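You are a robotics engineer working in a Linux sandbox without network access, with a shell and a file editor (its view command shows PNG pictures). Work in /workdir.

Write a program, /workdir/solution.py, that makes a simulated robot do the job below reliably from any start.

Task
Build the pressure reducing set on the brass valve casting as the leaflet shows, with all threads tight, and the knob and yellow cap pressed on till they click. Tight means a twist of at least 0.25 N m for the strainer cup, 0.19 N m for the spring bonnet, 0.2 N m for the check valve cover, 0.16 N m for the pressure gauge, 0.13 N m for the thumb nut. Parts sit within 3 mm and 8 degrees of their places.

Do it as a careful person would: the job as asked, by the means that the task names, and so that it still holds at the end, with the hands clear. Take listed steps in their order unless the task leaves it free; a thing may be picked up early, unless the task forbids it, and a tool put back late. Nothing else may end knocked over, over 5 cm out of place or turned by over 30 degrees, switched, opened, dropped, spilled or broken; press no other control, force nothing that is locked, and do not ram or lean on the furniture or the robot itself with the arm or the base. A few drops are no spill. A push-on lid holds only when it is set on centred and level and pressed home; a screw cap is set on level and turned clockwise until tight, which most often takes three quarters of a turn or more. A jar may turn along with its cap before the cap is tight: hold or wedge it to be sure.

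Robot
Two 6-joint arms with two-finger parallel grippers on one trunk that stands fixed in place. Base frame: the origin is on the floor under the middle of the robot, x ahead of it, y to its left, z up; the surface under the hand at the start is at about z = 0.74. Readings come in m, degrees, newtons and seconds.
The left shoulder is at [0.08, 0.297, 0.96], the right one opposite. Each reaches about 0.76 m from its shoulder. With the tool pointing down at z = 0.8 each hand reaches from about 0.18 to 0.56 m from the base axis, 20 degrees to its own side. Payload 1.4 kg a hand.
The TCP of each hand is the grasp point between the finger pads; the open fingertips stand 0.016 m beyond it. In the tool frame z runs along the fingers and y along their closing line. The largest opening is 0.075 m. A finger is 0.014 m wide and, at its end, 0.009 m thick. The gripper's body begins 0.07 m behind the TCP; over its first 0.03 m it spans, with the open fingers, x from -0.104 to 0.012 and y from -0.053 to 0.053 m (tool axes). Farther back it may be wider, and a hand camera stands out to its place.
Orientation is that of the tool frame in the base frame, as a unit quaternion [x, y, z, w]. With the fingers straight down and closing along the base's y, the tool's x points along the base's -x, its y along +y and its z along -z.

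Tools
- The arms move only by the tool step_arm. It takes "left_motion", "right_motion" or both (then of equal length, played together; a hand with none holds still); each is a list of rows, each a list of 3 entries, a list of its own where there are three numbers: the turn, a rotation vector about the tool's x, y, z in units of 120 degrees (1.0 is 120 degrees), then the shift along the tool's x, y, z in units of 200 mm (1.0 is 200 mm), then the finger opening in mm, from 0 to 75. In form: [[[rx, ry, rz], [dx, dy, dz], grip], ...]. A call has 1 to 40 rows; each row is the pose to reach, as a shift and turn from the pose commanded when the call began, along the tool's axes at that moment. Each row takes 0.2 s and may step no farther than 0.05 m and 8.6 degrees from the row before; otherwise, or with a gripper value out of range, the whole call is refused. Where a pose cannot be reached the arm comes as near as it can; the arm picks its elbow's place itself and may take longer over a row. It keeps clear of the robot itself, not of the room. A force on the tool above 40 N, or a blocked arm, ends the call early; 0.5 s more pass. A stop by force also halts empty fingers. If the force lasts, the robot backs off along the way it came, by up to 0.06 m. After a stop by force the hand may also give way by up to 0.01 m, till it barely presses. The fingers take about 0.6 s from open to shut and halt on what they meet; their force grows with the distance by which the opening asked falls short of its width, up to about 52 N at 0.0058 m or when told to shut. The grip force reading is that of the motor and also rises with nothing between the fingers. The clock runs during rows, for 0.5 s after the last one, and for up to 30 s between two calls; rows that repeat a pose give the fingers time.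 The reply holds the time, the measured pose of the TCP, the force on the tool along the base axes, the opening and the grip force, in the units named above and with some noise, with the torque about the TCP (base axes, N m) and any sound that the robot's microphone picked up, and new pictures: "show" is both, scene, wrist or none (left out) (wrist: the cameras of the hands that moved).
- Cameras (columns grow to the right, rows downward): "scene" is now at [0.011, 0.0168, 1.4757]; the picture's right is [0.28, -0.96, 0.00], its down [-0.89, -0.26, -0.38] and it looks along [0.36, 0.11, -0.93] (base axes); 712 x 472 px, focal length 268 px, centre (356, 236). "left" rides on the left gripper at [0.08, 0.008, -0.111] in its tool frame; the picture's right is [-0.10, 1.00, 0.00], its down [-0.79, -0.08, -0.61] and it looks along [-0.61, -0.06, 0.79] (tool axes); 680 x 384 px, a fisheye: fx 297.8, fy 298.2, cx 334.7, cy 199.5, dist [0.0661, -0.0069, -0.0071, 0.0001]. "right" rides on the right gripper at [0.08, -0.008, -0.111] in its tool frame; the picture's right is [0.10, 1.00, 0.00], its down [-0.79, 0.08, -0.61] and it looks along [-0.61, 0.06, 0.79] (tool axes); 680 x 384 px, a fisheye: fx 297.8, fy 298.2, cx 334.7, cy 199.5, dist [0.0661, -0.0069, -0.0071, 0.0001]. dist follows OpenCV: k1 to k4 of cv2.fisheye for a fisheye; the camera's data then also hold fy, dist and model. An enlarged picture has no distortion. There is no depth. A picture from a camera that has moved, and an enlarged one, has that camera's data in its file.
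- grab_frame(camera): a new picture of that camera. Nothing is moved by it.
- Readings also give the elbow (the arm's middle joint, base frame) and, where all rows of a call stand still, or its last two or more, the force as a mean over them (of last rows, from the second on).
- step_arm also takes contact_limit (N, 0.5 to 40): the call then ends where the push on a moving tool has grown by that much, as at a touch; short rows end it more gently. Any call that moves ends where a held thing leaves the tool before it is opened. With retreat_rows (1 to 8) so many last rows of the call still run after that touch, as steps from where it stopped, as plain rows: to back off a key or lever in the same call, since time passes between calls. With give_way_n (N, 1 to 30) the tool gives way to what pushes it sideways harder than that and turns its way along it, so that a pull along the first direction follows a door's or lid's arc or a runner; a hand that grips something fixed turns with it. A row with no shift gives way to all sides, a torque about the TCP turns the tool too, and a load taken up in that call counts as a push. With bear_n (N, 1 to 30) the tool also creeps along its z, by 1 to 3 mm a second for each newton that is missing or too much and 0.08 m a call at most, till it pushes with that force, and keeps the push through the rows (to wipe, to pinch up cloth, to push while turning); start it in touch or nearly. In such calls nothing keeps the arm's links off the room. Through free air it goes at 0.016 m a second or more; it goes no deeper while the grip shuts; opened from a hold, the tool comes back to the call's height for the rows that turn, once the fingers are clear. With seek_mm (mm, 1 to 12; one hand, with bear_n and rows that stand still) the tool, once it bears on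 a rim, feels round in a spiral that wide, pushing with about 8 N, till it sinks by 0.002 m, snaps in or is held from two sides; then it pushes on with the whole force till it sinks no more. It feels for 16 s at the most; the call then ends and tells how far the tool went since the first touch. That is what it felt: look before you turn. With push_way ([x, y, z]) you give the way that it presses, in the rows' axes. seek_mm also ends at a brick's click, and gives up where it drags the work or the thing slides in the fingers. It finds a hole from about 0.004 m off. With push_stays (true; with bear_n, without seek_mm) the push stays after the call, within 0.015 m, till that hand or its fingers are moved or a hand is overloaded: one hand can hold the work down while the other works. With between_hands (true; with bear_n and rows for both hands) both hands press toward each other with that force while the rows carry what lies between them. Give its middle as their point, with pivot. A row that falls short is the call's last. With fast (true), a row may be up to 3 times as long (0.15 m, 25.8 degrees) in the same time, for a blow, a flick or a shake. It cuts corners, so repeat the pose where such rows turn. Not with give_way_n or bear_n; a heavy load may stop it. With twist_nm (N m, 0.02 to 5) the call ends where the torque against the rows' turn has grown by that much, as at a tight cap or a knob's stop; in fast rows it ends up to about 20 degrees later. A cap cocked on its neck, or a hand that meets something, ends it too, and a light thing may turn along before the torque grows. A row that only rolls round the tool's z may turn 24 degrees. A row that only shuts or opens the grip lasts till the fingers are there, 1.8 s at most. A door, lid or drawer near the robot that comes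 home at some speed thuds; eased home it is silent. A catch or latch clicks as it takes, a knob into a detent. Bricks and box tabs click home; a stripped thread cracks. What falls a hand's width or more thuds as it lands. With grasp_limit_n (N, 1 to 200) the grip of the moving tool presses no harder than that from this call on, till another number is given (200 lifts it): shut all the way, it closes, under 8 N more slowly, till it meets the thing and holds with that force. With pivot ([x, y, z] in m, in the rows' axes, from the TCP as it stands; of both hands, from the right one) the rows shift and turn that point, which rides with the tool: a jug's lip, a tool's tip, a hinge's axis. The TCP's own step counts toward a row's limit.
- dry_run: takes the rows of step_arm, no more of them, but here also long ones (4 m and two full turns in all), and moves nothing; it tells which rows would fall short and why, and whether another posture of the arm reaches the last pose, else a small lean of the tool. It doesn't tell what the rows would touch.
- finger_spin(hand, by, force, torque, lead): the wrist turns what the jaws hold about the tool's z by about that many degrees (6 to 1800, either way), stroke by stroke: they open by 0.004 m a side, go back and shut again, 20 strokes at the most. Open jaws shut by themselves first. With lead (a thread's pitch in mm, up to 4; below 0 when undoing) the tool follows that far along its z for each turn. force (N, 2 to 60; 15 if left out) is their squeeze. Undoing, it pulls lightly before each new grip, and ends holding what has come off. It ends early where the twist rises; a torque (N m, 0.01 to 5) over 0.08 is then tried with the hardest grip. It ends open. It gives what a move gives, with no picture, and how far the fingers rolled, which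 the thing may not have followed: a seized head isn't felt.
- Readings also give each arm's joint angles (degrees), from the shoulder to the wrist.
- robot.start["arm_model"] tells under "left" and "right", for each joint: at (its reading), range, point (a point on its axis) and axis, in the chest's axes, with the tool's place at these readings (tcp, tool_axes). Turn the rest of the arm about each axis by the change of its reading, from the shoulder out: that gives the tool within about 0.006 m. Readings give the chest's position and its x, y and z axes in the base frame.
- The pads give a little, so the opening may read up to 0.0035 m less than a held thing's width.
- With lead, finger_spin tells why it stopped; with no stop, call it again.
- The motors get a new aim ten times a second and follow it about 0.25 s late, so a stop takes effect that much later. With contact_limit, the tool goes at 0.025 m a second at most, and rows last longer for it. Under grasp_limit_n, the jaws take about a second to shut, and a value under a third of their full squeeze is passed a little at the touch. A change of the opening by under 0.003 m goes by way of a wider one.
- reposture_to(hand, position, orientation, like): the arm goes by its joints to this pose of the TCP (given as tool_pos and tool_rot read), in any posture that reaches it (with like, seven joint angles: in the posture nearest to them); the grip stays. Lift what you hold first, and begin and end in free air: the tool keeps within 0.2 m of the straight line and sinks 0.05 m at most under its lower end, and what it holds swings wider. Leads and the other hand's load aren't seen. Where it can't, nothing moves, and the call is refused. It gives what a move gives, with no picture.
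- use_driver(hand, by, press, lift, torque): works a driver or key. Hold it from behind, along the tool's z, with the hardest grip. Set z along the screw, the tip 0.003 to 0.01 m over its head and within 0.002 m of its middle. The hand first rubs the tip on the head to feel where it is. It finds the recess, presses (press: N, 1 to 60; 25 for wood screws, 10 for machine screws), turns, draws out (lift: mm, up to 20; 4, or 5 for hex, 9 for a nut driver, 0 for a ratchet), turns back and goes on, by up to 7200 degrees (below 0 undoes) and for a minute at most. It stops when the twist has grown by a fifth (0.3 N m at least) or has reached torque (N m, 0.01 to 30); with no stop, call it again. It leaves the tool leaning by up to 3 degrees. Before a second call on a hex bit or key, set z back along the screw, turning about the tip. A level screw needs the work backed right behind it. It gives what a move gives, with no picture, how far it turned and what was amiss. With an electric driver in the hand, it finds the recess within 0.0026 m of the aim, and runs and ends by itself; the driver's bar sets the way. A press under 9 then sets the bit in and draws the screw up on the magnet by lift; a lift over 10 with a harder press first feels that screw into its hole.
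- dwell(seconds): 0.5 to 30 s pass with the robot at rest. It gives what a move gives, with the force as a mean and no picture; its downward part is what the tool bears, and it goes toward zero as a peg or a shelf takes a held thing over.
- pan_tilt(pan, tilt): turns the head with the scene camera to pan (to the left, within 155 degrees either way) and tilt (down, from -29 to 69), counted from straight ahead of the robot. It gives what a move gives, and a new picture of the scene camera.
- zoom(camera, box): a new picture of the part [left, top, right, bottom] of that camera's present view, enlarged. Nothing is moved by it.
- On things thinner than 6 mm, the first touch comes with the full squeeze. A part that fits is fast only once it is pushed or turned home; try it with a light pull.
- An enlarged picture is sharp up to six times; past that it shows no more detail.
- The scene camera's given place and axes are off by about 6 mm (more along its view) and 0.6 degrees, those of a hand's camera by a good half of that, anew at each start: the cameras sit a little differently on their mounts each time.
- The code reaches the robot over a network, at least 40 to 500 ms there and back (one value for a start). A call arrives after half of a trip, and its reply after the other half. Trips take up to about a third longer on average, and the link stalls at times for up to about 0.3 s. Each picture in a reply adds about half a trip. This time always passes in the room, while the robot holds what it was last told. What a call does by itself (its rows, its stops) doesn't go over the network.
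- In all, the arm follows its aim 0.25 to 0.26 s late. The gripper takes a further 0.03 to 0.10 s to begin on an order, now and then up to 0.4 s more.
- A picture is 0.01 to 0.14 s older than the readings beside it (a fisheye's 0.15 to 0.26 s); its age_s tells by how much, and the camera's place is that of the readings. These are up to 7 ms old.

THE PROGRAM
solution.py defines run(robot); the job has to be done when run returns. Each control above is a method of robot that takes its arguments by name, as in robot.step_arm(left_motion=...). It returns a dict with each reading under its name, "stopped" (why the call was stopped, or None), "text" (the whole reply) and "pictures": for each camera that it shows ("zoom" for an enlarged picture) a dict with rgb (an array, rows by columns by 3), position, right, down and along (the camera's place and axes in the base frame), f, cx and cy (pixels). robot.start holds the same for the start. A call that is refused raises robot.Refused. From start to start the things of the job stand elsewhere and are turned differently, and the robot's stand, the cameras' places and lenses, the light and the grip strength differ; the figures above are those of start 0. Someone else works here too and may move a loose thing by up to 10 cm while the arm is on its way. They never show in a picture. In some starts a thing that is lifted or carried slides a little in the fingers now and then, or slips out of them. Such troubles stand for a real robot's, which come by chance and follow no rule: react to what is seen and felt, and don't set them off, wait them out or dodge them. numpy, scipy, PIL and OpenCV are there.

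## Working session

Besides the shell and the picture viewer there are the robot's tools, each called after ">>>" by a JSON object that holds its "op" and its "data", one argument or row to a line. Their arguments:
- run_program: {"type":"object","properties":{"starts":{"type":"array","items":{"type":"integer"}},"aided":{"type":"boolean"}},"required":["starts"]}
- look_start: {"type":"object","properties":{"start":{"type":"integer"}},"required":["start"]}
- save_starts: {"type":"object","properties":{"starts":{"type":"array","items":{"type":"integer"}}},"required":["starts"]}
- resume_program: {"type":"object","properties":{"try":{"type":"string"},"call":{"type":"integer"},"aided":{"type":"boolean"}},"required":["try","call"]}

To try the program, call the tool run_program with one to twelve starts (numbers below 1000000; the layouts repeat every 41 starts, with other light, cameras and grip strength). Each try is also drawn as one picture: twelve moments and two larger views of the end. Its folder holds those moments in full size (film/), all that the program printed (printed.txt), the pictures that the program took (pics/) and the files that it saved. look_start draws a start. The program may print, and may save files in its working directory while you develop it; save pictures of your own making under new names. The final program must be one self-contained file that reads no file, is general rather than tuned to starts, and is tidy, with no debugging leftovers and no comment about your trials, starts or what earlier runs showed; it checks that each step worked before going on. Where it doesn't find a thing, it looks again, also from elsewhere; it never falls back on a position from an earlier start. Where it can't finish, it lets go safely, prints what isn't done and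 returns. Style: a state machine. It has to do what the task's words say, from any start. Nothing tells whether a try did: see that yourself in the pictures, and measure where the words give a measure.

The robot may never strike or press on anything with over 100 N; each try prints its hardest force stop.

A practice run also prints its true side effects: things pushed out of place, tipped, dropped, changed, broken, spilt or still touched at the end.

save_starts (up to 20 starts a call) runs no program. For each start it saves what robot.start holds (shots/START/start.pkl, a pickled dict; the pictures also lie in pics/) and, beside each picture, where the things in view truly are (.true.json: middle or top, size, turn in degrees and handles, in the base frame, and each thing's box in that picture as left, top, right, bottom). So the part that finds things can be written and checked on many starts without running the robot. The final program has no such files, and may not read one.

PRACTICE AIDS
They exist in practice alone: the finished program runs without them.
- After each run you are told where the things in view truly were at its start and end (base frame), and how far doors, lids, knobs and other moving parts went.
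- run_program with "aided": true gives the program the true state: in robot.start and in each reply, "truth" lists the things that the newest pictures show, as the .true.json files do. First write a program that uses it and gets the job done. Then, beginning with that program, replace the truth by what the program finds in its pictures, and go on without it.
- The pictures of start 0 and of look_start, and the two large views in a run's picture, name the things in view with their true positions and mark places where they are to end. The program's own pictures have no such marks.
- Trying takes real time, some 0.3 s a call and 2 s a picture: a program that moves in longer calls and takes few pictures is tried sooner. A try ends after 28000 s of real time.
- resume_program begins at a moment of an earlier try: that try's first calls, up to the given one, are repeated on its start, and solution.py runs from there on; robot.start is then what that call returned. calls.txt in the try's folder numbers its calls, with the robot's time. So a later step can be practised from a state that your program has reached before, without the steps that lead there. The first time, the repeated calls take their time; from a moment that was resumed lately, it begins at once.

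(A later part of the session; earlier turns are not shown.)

```bash
cd /workdir; cat src/k_hands.py
```

```text
# ---------------------------------------------------------------- taking and putting down

class Handling:
    """Carries parts about the bench; the part in a hand is kept in that hand's tool frame."""

    def __init__(self, rig, scene):
        self.rig, self.scene, self.right = rig, scene, rig.arms["right"]
        self.arm = self.kind = self.held = self.taken = None
        self.width, self.lie, self.spurned = 0.0, 0, []

    # ---- moving

    def carried(self):
        return self.held.carried(*self.arm.pose)

    def holds(self, arm):
        return self.held is not None and arm is self.arm

    def bulk(self, arm):
        cloud = gripper_cloud(0, int(max(arm.width, arm.grip) / 5 + 1) * 5)[::3]
        return np.r_[cloud, self.held.skin(4 * MM)[0]] if self.holds(arm) else cloud

    def travel(self, arm, p, R, grip=None):
        """Rises, crosses above everything in the way, and comes down to a pose."""
        terrain, cloud, (start_p, start_R) = self.scene.terrain(), self.bulk(arm), arm.pose
        raised = min(start_p[2], p[2])
        for _ in range(8):
            level = raised
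            first = arm.solve_near(at_height(start_p, max(start_p[2], level)), start_R)
            last = arm.solve_near(at_height(p, max(p[2], level)), R)
            crossing = np.linspace(first, last, int(np.abs(last - first).max() / (6 * DEG)) + 2)
            points, turns = map(np.array, zip(*[arm.model.pose(q, arm.play) for q in crossing]))
            need = terrain.overlap(placed(cloud, points, turns), 16 * MM)
            if need.max() < 0:
                break
            raised = np.max((np.maximum(points[:, 2], level) + need)[need >= 0]) + 4 * MM
        path = [arm.solve_near(at_height(start_p, z), start_R) for z in np.arange(start_p[2], level, 0.025)[1:]]
        path += [first, last] if level > start_p[2] else [last]
        self.follow(arm, path, fast=not self.holds(arm), grip=grip)
        if level > p[2]:
            heights = np.linspace(level, p[2], int((level - p[2]) / 0.03) + 2)[1:]
            self.follow(arm, [arm.solve_near(at_height(p, z), R) for z in heights])

    def follow(self, arm, path, **options):
        """Follows a path through free air."""
        reply = arm.play_path(path, **options)
        if "left the tool" in (reply["stopped"] or ""):
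            arm.rest()
            self.check_hold(arm)
            reply = arm.play_path(path[np.argmin(norm(np.array(path) - arm.q)):], **options)
        self.check_hold(arm)
        if reply["stopped"]:
            raise Trouble(f"the {arm.hand} arm was stopped: {reply['stopped']}")
        if np.abs(arm.q - path[-1]).max() > 9 * DEG:
            raise Trouble(f"the {arm.hand} arm fell short")

    def lost(self):
        return self.held is not None and self.arm.width < 4

    def check_hold(self, arm):
        if arm is self.arm and self.lost():
            self.held = None
            raise Trouble(f"the {self.kind.name} slipped out of the fingers")

    def shift(self, arm, p, R, step=0.02):
        self.follow(arm, arm.line(p, R, step))

    def rise(self, arm, by, **options):
        p, R = arm.pose
        self.follow(arm, [arm.solve_near(p + UP * z, R) for z in np.linspace(0, by, int(by / 0.012) + 3)[1:]], **options)

    def retire(self, hand):
        arm = self.rig.arms[hand]
        if norm(arm.pose[0] - HOME[hand]) > 0.03:
            self.travel(arm, HOME[hand], tool_turn(0))

    def make_way(self, hand, point):
        """Sends the other arm home if it is near where this hand is going."""
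        other = "left" if hand == "right" else "right"
        there = self.rig.arms[other].pose[0]
        if norm((there - point)[:2]) < 0.36 or there[1] * SIDE[other] < 0.15:
            self.retire(other)

    def go_to(self, stance, above, grip=None):
        """Travels to above a stance; it stays spurned if that fails."""
        self.make_way(stance.arm.hand, stance.p)
        self.spurned.append(stance)
        self.travel(stance.arm, stance.p + UP * above, stance.R, grip)
        self.spurned.pop()

    def reachable(self, stances):
        """Those of the stances that the arm reaches, clear of the robot's own body, and that have not failed."""
        shunned = [(stance, 0.03, 14 * DEG) for stance in self.spurned]
        for stance in stances:
            arm, p, R = stance.arm, stance.p, stance.R
            if any(other.arm is arm and norm(p - other.p) < shift and norm(rotvec(R @ other.R.T)) < turn
                   for other, shift, turn in shunned):
                continue
            try:
                postures = [arm.solve_near(p + UP * 0.07, R), arm.solve(p + UP * 0.01, R), arm.solve(p, R)]
            except Trouble:
                continue
            if p[0] < NEAR_BODY:
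                self.make_way(arm.hand, p)
            if p[0] < NEAR_BODY and arm.blocked(postures).any():
                shunned.append((stance, 0.012, 5 * DEG))
            else:
                yield stance

    # ---- looking

    def survey(self):
        """Looks over the bench with the head, and with the hands for any part that the head does not see."""
        for hand in SIDE:
            self.retire(hand)
        self.scene.survey(*self.rig.head_views())

    def search(self):
        """Looks for the missing parts with the hands' cameras, first where the robot hides the bench."""
        board = self.scene.board
        for x, y in itertools.product(np.arange(-0.15, 0.31, 0.15), np.arange(0.25, -0.6, -0.16)):
            if not self.scene.missing():
                break
            self.scene.ruled_out.clear()
            point = at_height(board.to_world([x, y, 0]), BOARD_Z)
            hand = "left" if point[1] > 0 else "right"
            arm, R = self.rig.arms[hand], tool_turn(90 * DEG * SIDE[hand] * np.sign(abs(point[1]) - 0.3))
            self.make_way(hand, point)
            self.travel(arm, np.array([np.clip(point[0], 0.3, 0.45), point[1], 0.93]), R, grip=OPEN)
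            self.scene.look_round(arm, point)

    def look_from_aside(self, kind, liked):
        """Looks for a part from farther off, with nothing in the line of sight; rather with the liked arm."""
        target, terrain = self.scene.loose[kind.name].middle + UP * 5 * MM, self.scene.terrain(kind.name)
        options = []

        def crowding(arm, p, R):
            yield terrain.crowding(placed(gripper_cloud(0, 75), p - UP * 0.02, R)), Stance(arm, p, R, 0, OPEN)

        for arm, pitch, distance in itertools.product(self.rig.arms.values(), (0, 20, -20, -35), (0.12, 0.17)):
            R = np.array([tool_turn(yaw * DEG, pitch * DEG) for yaw in range(0, 360, 15)])
            p = target - R[:, :, 2] * distance
            costs = strain(arm, p, R) + abs(pitch) / 20 + 20 * distance + 3 * (arm is not liked)
            costs += 12 * blocked_view(terrain, arm, p, R, target)
            options += [(cost, partial(crowding, arm, *pose)) for cost, *pose in zip(costs, p, R)]
        stance = next(self.reachable(best_first(options)), None)
        if stance:
            self.go_to(stance, 0, grip=OPEN)
        found = stance and self.scene.look_at(stance.arm, kind)
        if not found:
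            self.scene.ruled_out.append(self.scene.loose.pop(kind.name))
            raise Trouble(f"the {kind.name} is not where it was seen")
        return found

    def look_at_held(self):
        """Finds how the part lies in the fingers; tells how well the picture bears that out."""
        arm, (p, R) = self.arm, self.arm.pose
        taken, fingers, fits = self.taken.carried(p, R), fingers_at(p, R, arm.width), []
        view = self.rig.hand_zoom(arm.hand, taken.middle, taken.size + 10 * MM)
        for slide, tilt in ((0, 0), (3, 0), (0, 8), (0, -8), (6, 0), (3, 16), (3, -16), (10, 0)):
            guess = self.taken.carried(p + R[:, 2] * slide * MM, R @ rot([0, tilt * DEG, 0]))
            fits.append(refine(guess, [view], np.array([2, 0.3, 1.5]) * MM, [0.01, 0.06, 0.01],
                               (3, 2, 1, 0.6, 0.4), fingers, R))
            if fits[-1][1] > max(0.45, 0.8 * self.kind.plain):
                break
        part, share = max(fits, key=lambda fit: fit[1] + 0.05 * (fit is fits[0]))
        sight, sunk = part.middle - view.p, (part.middle - taken.middle) @ R[:, 2]
        drift = sight / (sight @ R[:, 2]) * np.clip(sunk, -2 * MM, 1.5 * MM)
        self.held = Solid(part.shape, part.p - drift, part.R).relative(p, R)
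        return share

    # ---- planning

    def final_grasp(self, kind):
        """A grasp by which the right hand can fit the part, if there is one as it stands."""
        part = self.scene.loose[kind.name]
        if part.axis[2] < np.cos(6 * DEG):
            return None
        search = GraspSearch(kind, part, self.scene.terrain(kind.name))
        return next(self.reachable(search.for_fitting(self.right, Site(self.scene, kind).best_hold())), None)

    def plan_transfer(self, kind, terrain):
        """A grasp that leaves the part better to take: more upright, freer or nearer.

        Gives the grasp and the lie in which the part is then to rest, or None.
        """
        part = self.scene.loose[kind.name]
        search, spots = GraspSearch(kind, part, terrain), self.scene.free_spots(terrain)
        for lie in range(np.argmin([abs(tilt - angle_between(part.axis, UP)) for tilt, _ in kind.lies]) + 1):
            grasps, hopeless = search.for_turning(self.rig.arms.values(), lie), set()
            for grasp in self.reachable(g for g in grasps if (g.arm, g.lean) not in hopeless):
                held = part.relative(grasp.p, grasp.R)
                if next(best_first(places(kind, grasp.arm, held, grasp.width, lie, terrain, spots)), None):
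                    return grasp, lie
                hopeless.add((grasp.arm, grasp.lean))
        return None

    def best_place(self):
        """Where to put down the part in the hand, so that it is good to take from there."""
        kind, terrain, hold = self.kind, self.scene.terrain(), Site(self.scene, self.kind).best_hold()

        def afterwards(p, R):
            return 0 if kind.round else np.minimum(strain(self.right, p - R @ hold.R.T @ hold.p, R @ hold.R.T), 10)

        def next_cost(place):
            part = self.scene.settled(kind, self.held.carried(place.p, place.R), self.lie)
            search, arms = GraspSearch(kind, part, terrain), self.rig.arms.values()
            ways = [search.for_turning(arms, lie) for lie in range(self.lie)] or [search.for_fitting(self.right, hold)]
            return min([30] + [grasp.cost for way in ways for grasp in itertools.islice(way, 1)])

        options = best_first(places(kind, self.arm, self.held, self.width, self.lie, terrain,
                                    self.scene.free_spots(terrain), afterwards))
        rated = []
        for place in itertools.islice(options, 60):
            if len(rated) > 8 and place.cost + (8 if self.lie else 1) > min(rated, key=lambda pair: pair[0])[0]:
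                break
            rated.append((place.cost + next_cost(place), place))
        return next(self.reachable(itertools.chain(best_first(rated, 99), options)), None)

    # ---- doing

    def pick(self, kind, grasp):
        """Takes a part; gives False where it lies so otherwise than thought that a new plan is needed."""
        arm, part = grasp.arm, self.scene.loose[kind.name]
        above = self.clearance(part, grasp.p) + 22 * MM
        self.go_to(grasp, above, grasp.opening)
        found = self.scene.look_at(arm, kind)
        if not found:
            found = self.look_from_aside(kind, arm)
            self.go_to(grasp, above, grasp.opening)
            self.rig.hand_view(arm.hand)
        if kind.round:
            found = Solid(found.shape, found.p, rot_between(part.axis, found.axis) @ part.R)
        if norm(found.middle - part.middle) > 7 * MM or norm(rotvec(found.R @ part.R.T)) > 12 * DEG:
            return False
        p, R = found.at(part.local(grasp.p)), found.R @ part.R.T @ grasp.R
        self.spurned.append(grasp)
        self.close_on(kind, found, Stance(arm, p, R, grasp.width, grasp.opening))
        self.spurned.pop()
        del self.scene.loose[kind.name]
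        self.follow(arm, [arm.solve_near(p + UP * z, R) for z in (0.008, 0.018, 0.03)])
        return True

    @staticmethod
    def clearance(part, p):
        """How far the hand must rise from a point for its fingertips to clear a part."""
        return max(part.skin(3 * MM)[0][:, 2].max() + FINGERTIP - p[2], 0)

    def close_on(self, kind, part, grasp):
        """Comes down from just above a part and grips it."""
        arm, p, R, above = grasp.arm, grasp.p, grasp.R, self.clearance(part, grasp.p)
        arm.creep(arm.solve_near(p + UP * (above + 6 * MM), R))
        if above > 8 * MM:
            self.shift(arm, p + UP * 6 * MM, R, 0.012)
        arm.approach(p + UP * 2.5 * MM, R, (1, 1, 2.5))
        arm.approach(p, R, (2, 2, 1.5))
        if norm(arm.pose[0] - p) > 5 * MM:
            raise Trouble(f"the fingers did not get down to the {kind.name}")
        arm.relax()
        arm.stay(grip=0)
        if not -4.5 < arm.width - grasp.width < 3:
            arm.stay(grip=max(grasp.opening, arm.width + 6))
            raise Trouble(f"the fingers did not close on the {kind.name} as they should")
        self.arm, self.kind, self.width, self.lie = arm, kind, grasp.width, 0
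        held = part.relative(*arm.pose)
        held.p[1] -= held.at(part.local(p))[1]
        if abs(held.axis[1]) < 0.7:
            held = held.turned(held.middle, rot_between(held.axis, unit(held.axis * [1, 0, 1])))
        self.held = self.taken = held

    def pivoted(self):
        """Whether a part held aslant is seen to have turned in the fingers."""
        was = self.held
        if abs(was.axis[0]) > 0.17 and self.look_at_held() > 0.4 and angle_between(was.axis, self.held.axis) > 6 * DEG:
            return True
        self.held = was
        return False

    def put_down(self):
        arm, kind = self.arm, self.kind
        for again in (False, True):
            place = self.best_place()
            if not place:
                raise Trouble(f"no place was found for the {kind.name}")
            self.go_to(place, 0.025)
            self.rig.hand_view(arm.hand)
            if again or not self.pivoted():
                break
        self.shift(arm, place.p + UP * 5 * MM, place.R)
        arm.move(place.p - UP * 5 * MM, place.R, step=0.004, contact_limit=5)
        self.check_hold(arm)
        part = self.carried()
        self.scene.loose[kind.name] = self.scene.settled(kind, part, self.lie)
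        self.scene.used.append(self.scene.loose[kind.name].middle)
        self.release(place.opening, part.skin(3 * MM)[0][:, 2].max())

    def release(self, opening, top):
        """Opens the fingers and lifts them clear of a height."""
        self.arm.stay(2, grip=opening)
        self.held = None
        self.rise(self.arm, max(top + FINGERTIP - self.arm.pose[0][2], 0) + 0.02)

    def hemming(self, kind):
        """The loose parts that stand where the gripper would take this one if it lay alone."""
        scene = self.scene
        others = {name: part for name, part in scene.loose.items() if name != kind.name}
        plan = self.plan_transfer(kind, Terrain(scene.floor, [scene.casting, *scene.built()]))
        if plan:
            cloud = placed(gripper_cloud(plan[0].width, plan[0].opening), plan[0].p, plan[0].R)
            for name in sorted(others, key=lambda name: others[name].distance(cloud).min()):
                if Terrain(np.float32(0), [others[name]]).overlap(cloud, 6 * MM) > 0:
                    yield KINDS[name]

    def transfer(self, kind):
        """Moves a part to a better place; where others hem it in, moves one of them instead."""
        for moved in itertools.chain([kind], self.hemming(kind)):
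            plan = self.plan_transfer(moved, self.scene.terrain(moved.name))
            if plan:
                if self.pick(moved, plan[0]):
                    self.lie = plan[1]
                    self.put_down()
                return
        self.spurned.clear()
        if self.scene.casting.distance(self.look_from_aside(kind, self.right).skin(3 * MM)[0]).min() < 15 * MM:
            self.push_casting(self.scene.loose[kind.name])
        raise Trouble(f"no way was found to take the {kind.name} as it lay")

    # ---- moving the casting

    def drag(self, arm, R, shift):
        """Moves the tool level by so much against the casting's friction."""
        start, pull = arm.pose[0], np.zeros(3)
        for _ in range(14):
            gap = (start + shift - arm.pose[0]) * [1, 1, 0]
            if gap @ unit(shift) < 3 * MM or norm(pull) > norm(shift) + 0.05:
                break
            pull += unit(gap) * min(0.7 * norm(gap), 0.012)
            if arm.play_path([arm.solve_near(start + pull, R)])["stopped"]:
                break
        arm.relax()
        self.scene.casting = Solid(CASTING, self.scene.casting.p + (arm.pose[0] - start) * [1, 1, 0], self.scene.casting.R)

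    def slide_casting(self, shift):
        """Takes the bare casting by its middle boss and slides it over the mat."""
        arm, scene, terrain = self.right, self.scene, self.scene.terrain()
        boss = np.array([PORTS["reducer"] * MM, 0, 38 * MM + FINGERTIP])
        p, R = scene.casting.at(boss), scene.casting.R @ np.array([tool_turn(yaw * DEG) for yaw in range(0, 360, 10)])
        costs = strain(arm, p, R) + strain(arm, p + shift, R) + 12 * np.abs(R[:, :, 1] @ scene.casting.R[:, 0])
        costs += [terrain.crowding(placed(gripper_cloud(62, 62), p, turn)) for turn in R]
        grasps = best_first((cost, Stance(arm, p, turn, 48, 62)) for cost, turn in zip(costs, R))
        grasp = next(self.reachable(grasps), None)
        if not grasp:
            raise Trouble("no way was found to take the casting")
        self.go_to(grasp, 0.055, grasp.opening)
        scene.look_at_casting(arm, self.rig.hand_view("right")[0], p, [])
        self.shift(arm, scene.casting.at(boss), grasp.R, 0.012)
        arm.stay(grip=0)
        self.drag(arm, grasp.R, shift)
        arm.stay(2, grip=grasp.opening + 6)
        self.rise(arm, 0.06)

    def push_casting(self, part):
        """Pushes the casting away from a part that lies against it, with the shut fingers."""
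        casting, terrain, options = self.scene.casting, self.scene.terrain(), []
        along, side, _ = casting.local(part.middle)
        way = -np.sign(side) * casting.R[:, 1]

        def crowding(arm, p, R):
            cloud = placed(gripper_cloud(0, 0), p + np.outer([-0.005, 0.005], way), R).reshape(-1, 3)
            yield terrain.crowding(cloud), Stance(arm, p, R, 0, 0)

        for arm, station, pitch in itertools.product(self.rig.arms.values(), np.arange(-0.15, 0.151, 0.01), (0, 20, -20)):
            R = np.array([tool_turn(yaw * DEG, pitch * DEG) for yaw in range(0, 360, 15)])
            p = casting.at([station, np.sign(side) * 0.036, 0.014]) - R[:, :, 2] * FINGERTIP
            costs = strain(arm, p, R) + strain(arm, p + 0.06 * way, R) + abs(station - along) / 0.01 + abs(pitch) / 20
            options += [(cost, partial(crowding, arm, *pose)) for cost, *pose in zip(costs, p, R)]
        stance = next(self.reachable(best_first(options, 20)), None)
        if stance:
            self.go_to(stance, 0.09, grip=0)
            self.rig.hand_view(stance.arm.hand)
            self.shift(stance.arm, stance.p, stance.R, 0.012)
            self.drag(stance.arm, stance.R, 0.04 * way)
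            self.shift(stance.arm, stance.arm.pose[0] - 8 * MM * way, stance.R)
            self.rise(stance.arm, 0.1)
```

```bash
cd /workdir; cat src/l_fit.py src/m_job.py
```

```text
# ---------------------------------------------------------------- fitting parts to the casting

class Fitting:
    """Sets a part in its place with the right hand, and makes it fast."""

    def __init__(self, hands, kind):
        self.hands, self.rig, self.scene, self.arm, self.kind = hands, hands.rig, hands.scene, hands.right, kind
        self.site = self.R = self.offset = self.yaw = self.on = self.back = None
        self.arrived = self.engaged = self.fast = False
        self.screwed = 0.0

    def plan(self, held, width):
        self.site = Site(self.scene, self.kind)
        self.hands.make_way("right", self.site.at(0))
        cost, self.yaw, self.on, self.back = self.site.plan(held, width)
        if not np.isfinite(cost):
            raise Trouble(f"there is no room to fit the {self.kind.name}")
        self.R, self.offset = self.site.turn_for(held, self.yaw), held.p

    def within_reach(self):
        """Cuts the tool's turns down to what the arm reaches; tells whether enough is left."""
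        def reaches(turn):
            return all(self.arm.reaches(*self.pose(z, turn), 0.5 * DEG) for z in (self.kind.seat, self.kind.start))

        self.on, self.back = ([0.0, *itertools.takewhile(reaches, np.linspace(0, end, int(abs(end) / 0.04) + 1))][-1]
                              for end in (self.on, self.back))
        return self.back - self.on > 24 * DEG if self.kind.fix == "screw" else self.arm.reaches(
            *self.pose(self.kind.start), 0.3 * DEG)

    def pose(self, z, turn=0.0):
        """The tool's pose with the part's foot at this height."""
        R = rot_z(turn) @ self.R
        return self.site.at(z) - R @ self.offset, R

    def foot(self):
        p, R = self.arm.pose
        return (p + R @ self.offset - self.site.at(0))[2]

    def look(self):
        """Finds the hand, the part in it and the port anew."""
        hands = self.hands
        wide = self.rig.hand_view("right")[0]
        if hands.look_at_held() < 0.15:
            raise Trouble(f"the {self.kind.name} does not lie right in the fingers")
        self.scene.look_at_casting(self.arm, wide, self.site.at(self.kind.mouth), [hands.carried()])
        self.R, self.offset = self.site.turn_for(hands.held, self.yaw), hands.held.p

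    def run(self):
        """Fits the part that is in the hand."""
        self.plan(self.hands.held, self.hands.width)
        for _ in range(4):
            self.hands.travel(self.arm, *self.pose(self.site.top + 16 * MM))
            self.arrived, aimed = True, self.pose(0)[0]
            self.look()
            if norm(self.pose(0)[0] - aimed) > 10 * MM or not self.within_reach():
                self.plan(self.hands.held, self.hands.width)
            elif self.enter() and self.fasten():
                return self.let_go()
            else:
                self.withdraw()
        raise Trouble(f"the {self.kind.name} did not go in")

    def withdraw(self):
        self.screwed, self.engaged, self.fast = 0.0, False, False
        self.arm.relax()
        self.hands.rise(self.arm, max(self.site.top + 16 * MM - self.foot(), 0))

    def retake(self, part):
        """Takes hold of a part that sits unfinished at its port, and fits it."""
        hands, kind, width = self.hands, self.kind, fitting_width(self.kind)
        p, R = self.pose((part.p - self.site.at(0))[2])
        hands.travel(self.arm, p + UP * (hands.clearance(part, p) + 15 * MM), R, grip=width + 10)
        self.rig.hand_view("right")
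        hands.close_on(kind, part, Stance(self.arm, p, R, width, width + 10))
        self.scene.fitted.remove(kind.name)
        if kind.fix and (self.engaged or self.entered()) and self.fasten():
            return self.let_go()
        self.withdraw()
        return self.run()

    # ---- setting in

    def line_up(self, z, lead):
        """Comes down to just above a height, with the part over the port's middle."""
        for _ in range(3):
            for above in np.arange(lead, 1.9 * MM, -2.5 * MM):
                self.arm.creep(self.arm.solve_near(*self.pose(z + above)))
            if norm((self.arm.pose[0] - self.pose(z)[0])[:2]) < 1.1 * MM:
                break

    def sink(self, z):
        """Lowers the part in stages too short to press hard; tells whether it got there."""
        while self.foot() > z + 2 * MM:
            was = self.foot()
            goal = max(z - 1 * MM, was - 9 * MM)
            self.arm.move(*self.pose(goal), step=0.003)
            if was - self.foot() < 0.45 * (was - goal):
                return False
        return True

    def entered(self):
        self.hands.check_hold(self.arm)
        return self.foot() < self.kind.start + min(0.4 * (self.kind.mouth - self.kind.start), 3 * MM)

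    def enter(self):
        kind, top = self.kind, self.site.top
        self.arm.clicked = False
        self.line_up(top, 9.5 * MM)
        if top > kind.mouth + 10 * MM and self.sink(kind.mouth + 10 * MM):
            self.line_up(kind.mouth, 7 * MM)
        self.sink(kind.start)
        if not self.entered():
            self.arm.stay(3, bear_n=8, seek_mm=8, push_way=(-UP @ self.R).tolist())
        return self.entered() or self.arm.clicked or (kind.fix == "screw" and self.foot() < kind.mouth - 2.5 * MM)

    def let_go(self):
        kind, arm = self.kind, self.arm
        arm.relax()
        if not kind.fix and self.foot() < kind.start - 2 * MM:
            p, R = arm.pose
            arm.creep(arm.solve_near(p + UP * (kind.start - self.foot()), R))
        self.scene.fitted.append(kind.name)
        self.hands.release(self.hands.width + 7, TABLE_Z + max(kind.start + kind.height, self.site.top))

    # ---- making fast

    def fasten(self):
        self.engaged = True
        self.fast = {"screw": self.screw, "click": self.press, None: lambda: True}[self.kind.fix]()
        return self.fast

    def press(self):
        for force in (9, 15, 22, 28):
            if not self.arm.clicked:
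                self.arm.stay(6, bear_n=force)
        return self.arm.clicked

    def turned(self):
        turn = azimuth((self.arm.pose[1] @ self.R.T)[:, 0])
        middle = (self.on + self.back) / 2
        return middle + wrap(turn - middle)

    def stroke(self, last, z, step, **options):
        """Turns the tool about the port; gives the clockwise turn made and whether it was stopped."""
        first = self.turned()
        turns = np.linspace(first, last, int(abs(last - first) / step) + 2)[1:]
        reply = self.arm.play_path([self.arm.solve(*self.pose(z, turn)) for turn in turns], **options)
        return first - self.turned(), bool(reply["stopped"])

    def regrip(self, turn, z):
        self.arm.stay(grip=self.hands.width + 8)
        self.stroke(turn, z, 16 * DEG, fast=True)
        self.arm.approach(*self.pose(z, turn), (1, 1, 2.5))
        self.arm.stay(grip=0)
        self.hands.check_hold(self.arm)

    def screw(self):
        """Turns the part down its thread and tightens it; undoes it again where it jams early."""
        kind, jams = self.kind, 0
        full = (kind.start - kind.seat) / kind.pitch * 2 * np.pi
        while self.screwed < full + 600 * DEG:
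            z = max(kind.start - kind.pitch * self.screwed / (2 * np.pi), kind.seat)
            if self.turned() - self.on < 22 * DEG:
                self.regrip(self.back, z)
            left = full - 50 * DEG - self.screwed
            end = self.on if left < 15 * DEG else max(self.on, self.turned() - left)
            pace = dict(step=7.5 * DEG, twist_nm=0.24)
            if self.screwed < 90 * DEG:
                pace.update(bear_n=4)
            elif -150 * DEG < left < 15 * DEG:
                pace.update(step=2 * DEG, twist_nm=0.17, bear_n=60 * kind.torque)
            before, (made, stopped) = self.screwed, self.stroke(end, z, **pace)
            self.screwed += made
            if stopped and left - made < 200 * DEG and self.tighten(z):
                return True
            jams = jams + 1 if self.screwed - before < 10 * DEG else 0
            if jams > 2:
                self.unscrew(self.screwed + 180 * DEG, z)
                return False
        raise Trouble(f"the {kind.name} turns without getting tight")

    def unscrew(self, angle, z):
        while angle > 0:
            if self.back - self.turned() < 22 * DEG:
                self.regrip(self.on, z)
            made = -self.stroke(self.back, z, 7.5 * DEG)[0]
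            if made < 5 * DEG:
                raise Trouble(f"the {self.kind.name} is jammed")
            angle, z = angle - made, min(z + self.kind.pitch * made / (2 * np.pi), self.kind.start)

    def tighten(self, z):
        """Twists by small steps, bearing down so that the casting stays put, till the torque is there."""
        arm, torque, readings = self.arm, self.kind.torque, []
        if self.turned() - self.on < 25 * DEG:
            self.regrip(self.back, z)
        arm.stay(6, bear_n=90 * torque)
        first = self.turned()
        while len(readings) < 22 and (len(readings) < 3 or np.mean(readings[-2:]) < torque + 0.25):
            arm.twist(1.5 * DEG, bear_n=90 * torque)
            readings.append(arm.torque[2])
        arm.relax()
        self.screwed += first - self.turned()
        return np.mean(readings[-3:]) > torque + 0.12

    # ---- checking

    def inspect(self, leeway=0.0):
        """With the empty hand above the port: the part as it is seen to sit there, or None."""
        arm, kind, site, scene = self.arm, self.kind, self.site, self.scene
        arm.stay(grip=OPEN)
        scene.look_at_casting(arm, self.rig.hand_view("right")[0], site.at(kind.mouth), [])
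        view = self.rig.hand_zoom("right", site.part(kind.seat).middle, site.part(0).size + 15 * MM)
        others = [scene.casting, *scene.built(set(KINDS) - {kind.name}), *fingers_at(*arm.pose, arm.width)]
        needed = kind.plain - self.fast * (0.25 if kind.fix else leeway)
        level = [site.part(z) for z in np.arange(kind.seat, kind.mouth + 2 * MM, 3 * MM)]
        cocked = [part.turned(part.middle + UP * 10 * MM, rot(heading(way * DEG) * 13 * DEG))
                  for part in level[1:] for way in range(0, 360, 45) if kind.height < kind.diameter and not kind.fix]
        for guesses, shift, turn, reach, least in ((level, 0.4, 0.03, 1.5, needed), (cocked, 1, 0.08, 2, kind.plain)):
            fits = [refine(guess, [view], np.array([shift, shift, 2]) * MM, [turn, turn, 0.05], (reach, 1, 0.6), others)
                    for guess in guesses]
            part, share = max(fits, key=lambda fit: fit[1] + 0.03 * (fit is fits[0]), default=(None, 0))
            if share > least:
                return part
        return None

    def inspect_again(self):
        """Comes back to the port, and looks from another side."""
        self.plan(Site(self.scene, self.kind).best_hold(), fitting_width(self.kind))
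        self.within_reach()
        turn = np.clip(max(self.on, self.back, key=abs), -35 * DEG, 35 * DEG)
        above = self.hands.clearance(self.site.part(self.kind.mouth), self.pose(0)[0])
        self.hands.travel(self.arm, *self.pose(above + 15 * MM, turn), grip=OPEN)
        return self.inspect(0.1)

    def is_done(self, part):
        return (part is not None and (self.fast or not self.kind.fix)
                and part.p[2] < self.site.at(self.kind.seat + 4 * MM)[2] and angle_between(part.axis, UP) < 6 * DEG)


# ---------------------------------------------------------------- the job

class Job:
    """The state machine: each state does one step and gives the state that follows."""

    SETBACKS, HANDLINGS = 7, 14

    def __init__(self, robot):
        self.robot, self.rig = robot, Rig(robot)
        self.scene = self.hands = self.fitting = None
        self.todo, self.uncalibrated = list(KINDS.values()), list(SIDE)
        self.setbacks, self.handlings, self.slid, self.cleared = 0, 0, False, []

    def run(self):
        state = self.set_up
        while state:
            try:
                state = state()
            except (Trouble, self.robot.Refused) as trouble:
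                state = self.after(state, trouble)
        print("Not done: " + ", ".join(kind.name for kind in self.todo) if self.todo else "The set is built.")

    def after(self, state, trouble):
        print(f"Setback in {state.__name__}: {trouble}")
        self.setbacks += 1
        if state == self.finish or self.setbacks > self.SETBACKS + 2:
            return None
        return self.finish if self.setbacks > self.SETBACKS else self.set_up if state == self.set_up else self.recover

    def set_up(self):
        views = self.rig.head_views()
        self.scene = Scene(self.rig)
        self.hands = Handling(self.rig, self.scene)
        self.scene.survey(*views)
        while self.uncalibrated:
            self.rig.calibrate(self.uncalibrated[0])
            del self.uncalibrated[0]
        self.hands.search()
        return self.choose

    def choose(self):
        if not self.todo:
            return self.finish
        if not self.scene.fitted and not self.slid and self.scene.casting_shift() is not None:
            return self.place_casting
        if self.todo[0].name in self.scene.fitted:
            return self.revisit
        if self.endangered():
            return self.clear_away
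        return self.fetch if self.todo[0].name in self.scene.loose else self.find

    def place_casting(self):
        scene, shift = self.scene, self.scene.casting_shift()
        scene.reserved = [Solid(CASTING, scene.casting.p + shift, scene.casting.R)]
        for name in scene.in_the_way(shift)[:1]:
            self.count_handling()
            self.hands.transfer(KINDS[name])
            return self.choose
        scene.reserved, self.slid = [], True
        self.hands.slide_casting(shift)
        self.hands.survey()
        return self.choose

    def endangered(self):
        """The parts for later that the casting could pen in, as it turns a little under the work."""
        return [name for name in self.scene.in_the_way(np.zeros(3), 0.025)
                if self.cleared.count(name) < 2 and name != self.todo[0].name]

    def clear_away(self):
        name = self.endangered()[0]
        self.cleared.append(name)
        self.hands.transfer(KINDS[name])
        return self.choose

    def find(self):
        self.hands.survey()
        self.hands.search()
        if self.todo[0] in self.scene.missing():
            raise Trouble(f"the {self.todo[0].name} was not found")
        return self.choose

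    def count_handling(self):
        self.handlings += 1
        if self.handlings > self.HANDLINGS:
            raise Trouble(f"the {self.todo[0].name} was handled often, to no avail")

    def fetch(self):
        kind = self.todo[0]
        self.count_handling()
        grasp = self.hands.final_grasp(kind)
        if grasp:
            return self.fit if self.hands.pick(kind, grasp) else self.choose
        self.hands.transfer(kind)
        return self.choose

    def fit(self):
        self.fitting = Fitting(self.hands, self.todo[0])
        self.fitting.run()
        return self.check

    def check(self):
        if not self.fitting.is_done(self.fitting.inspect()):
            raise Trouble(f"the {self.todo[0].name} is not seen to be in its place")
        return self.advance

    def revisit(self):
        """Looks at a part that may have been left at its port, and deals with what is found."""
        self.count_handling()
        part = self.fitting.inspect_again()
        if self.fitting.is_done(part):
            return self.advance
        if part:
            self.fitting.retake(part)
            return self.check
        self.scene.fitted.remove(self.todo[0].name)
        self.fitting = None
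        return self.find

    def advance(self):
        del self.todo[0]
        self.hands.spurned.clear()
        self.scene.ruled_out.clear()
        self.scene.used.clear()
        self.fitting, self.setbacks, self.handlings = None, 0, 0
        return self.choose

    def make_safe(self):
        """Leaves both hands empty and raised."""
        hands, fitting = self.hands, self.fitting
        if hands.lost():
            hands.held = None
        if hands.held and fitting and fitting.engaged:
            fitting.let_go()
        for arm in self.rig.arms.values():
            if arm.pose[0][2] < 0.92:
                arm.relax()
                if not hands.holds(arm) and arm.grip < arm.width:
                    arm.stay(grip=arm.width + 8)
                hands.rise(arm, 0.93 - arm.pose[0][2])
        if hands.held:
            self.fitting = None
            hands.put_down()

    def recover(self):
        """Gets clear; a part that left the fingers over its port is looked for there first."""
        self.make_safe()
        if self.fitting and self.fitting.arrived and self.fitting.kind in self.scene.missing():
            self.scene.fitted.append(self.fitting.kind.name)
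        return self.find

    def finish(self):
        if self.hands and self.scene.casting:
            self.make_safe()
            for hand in SIDE:
                self.hands.retire(hand)


def run(robot):
    Job(robot).run()
```

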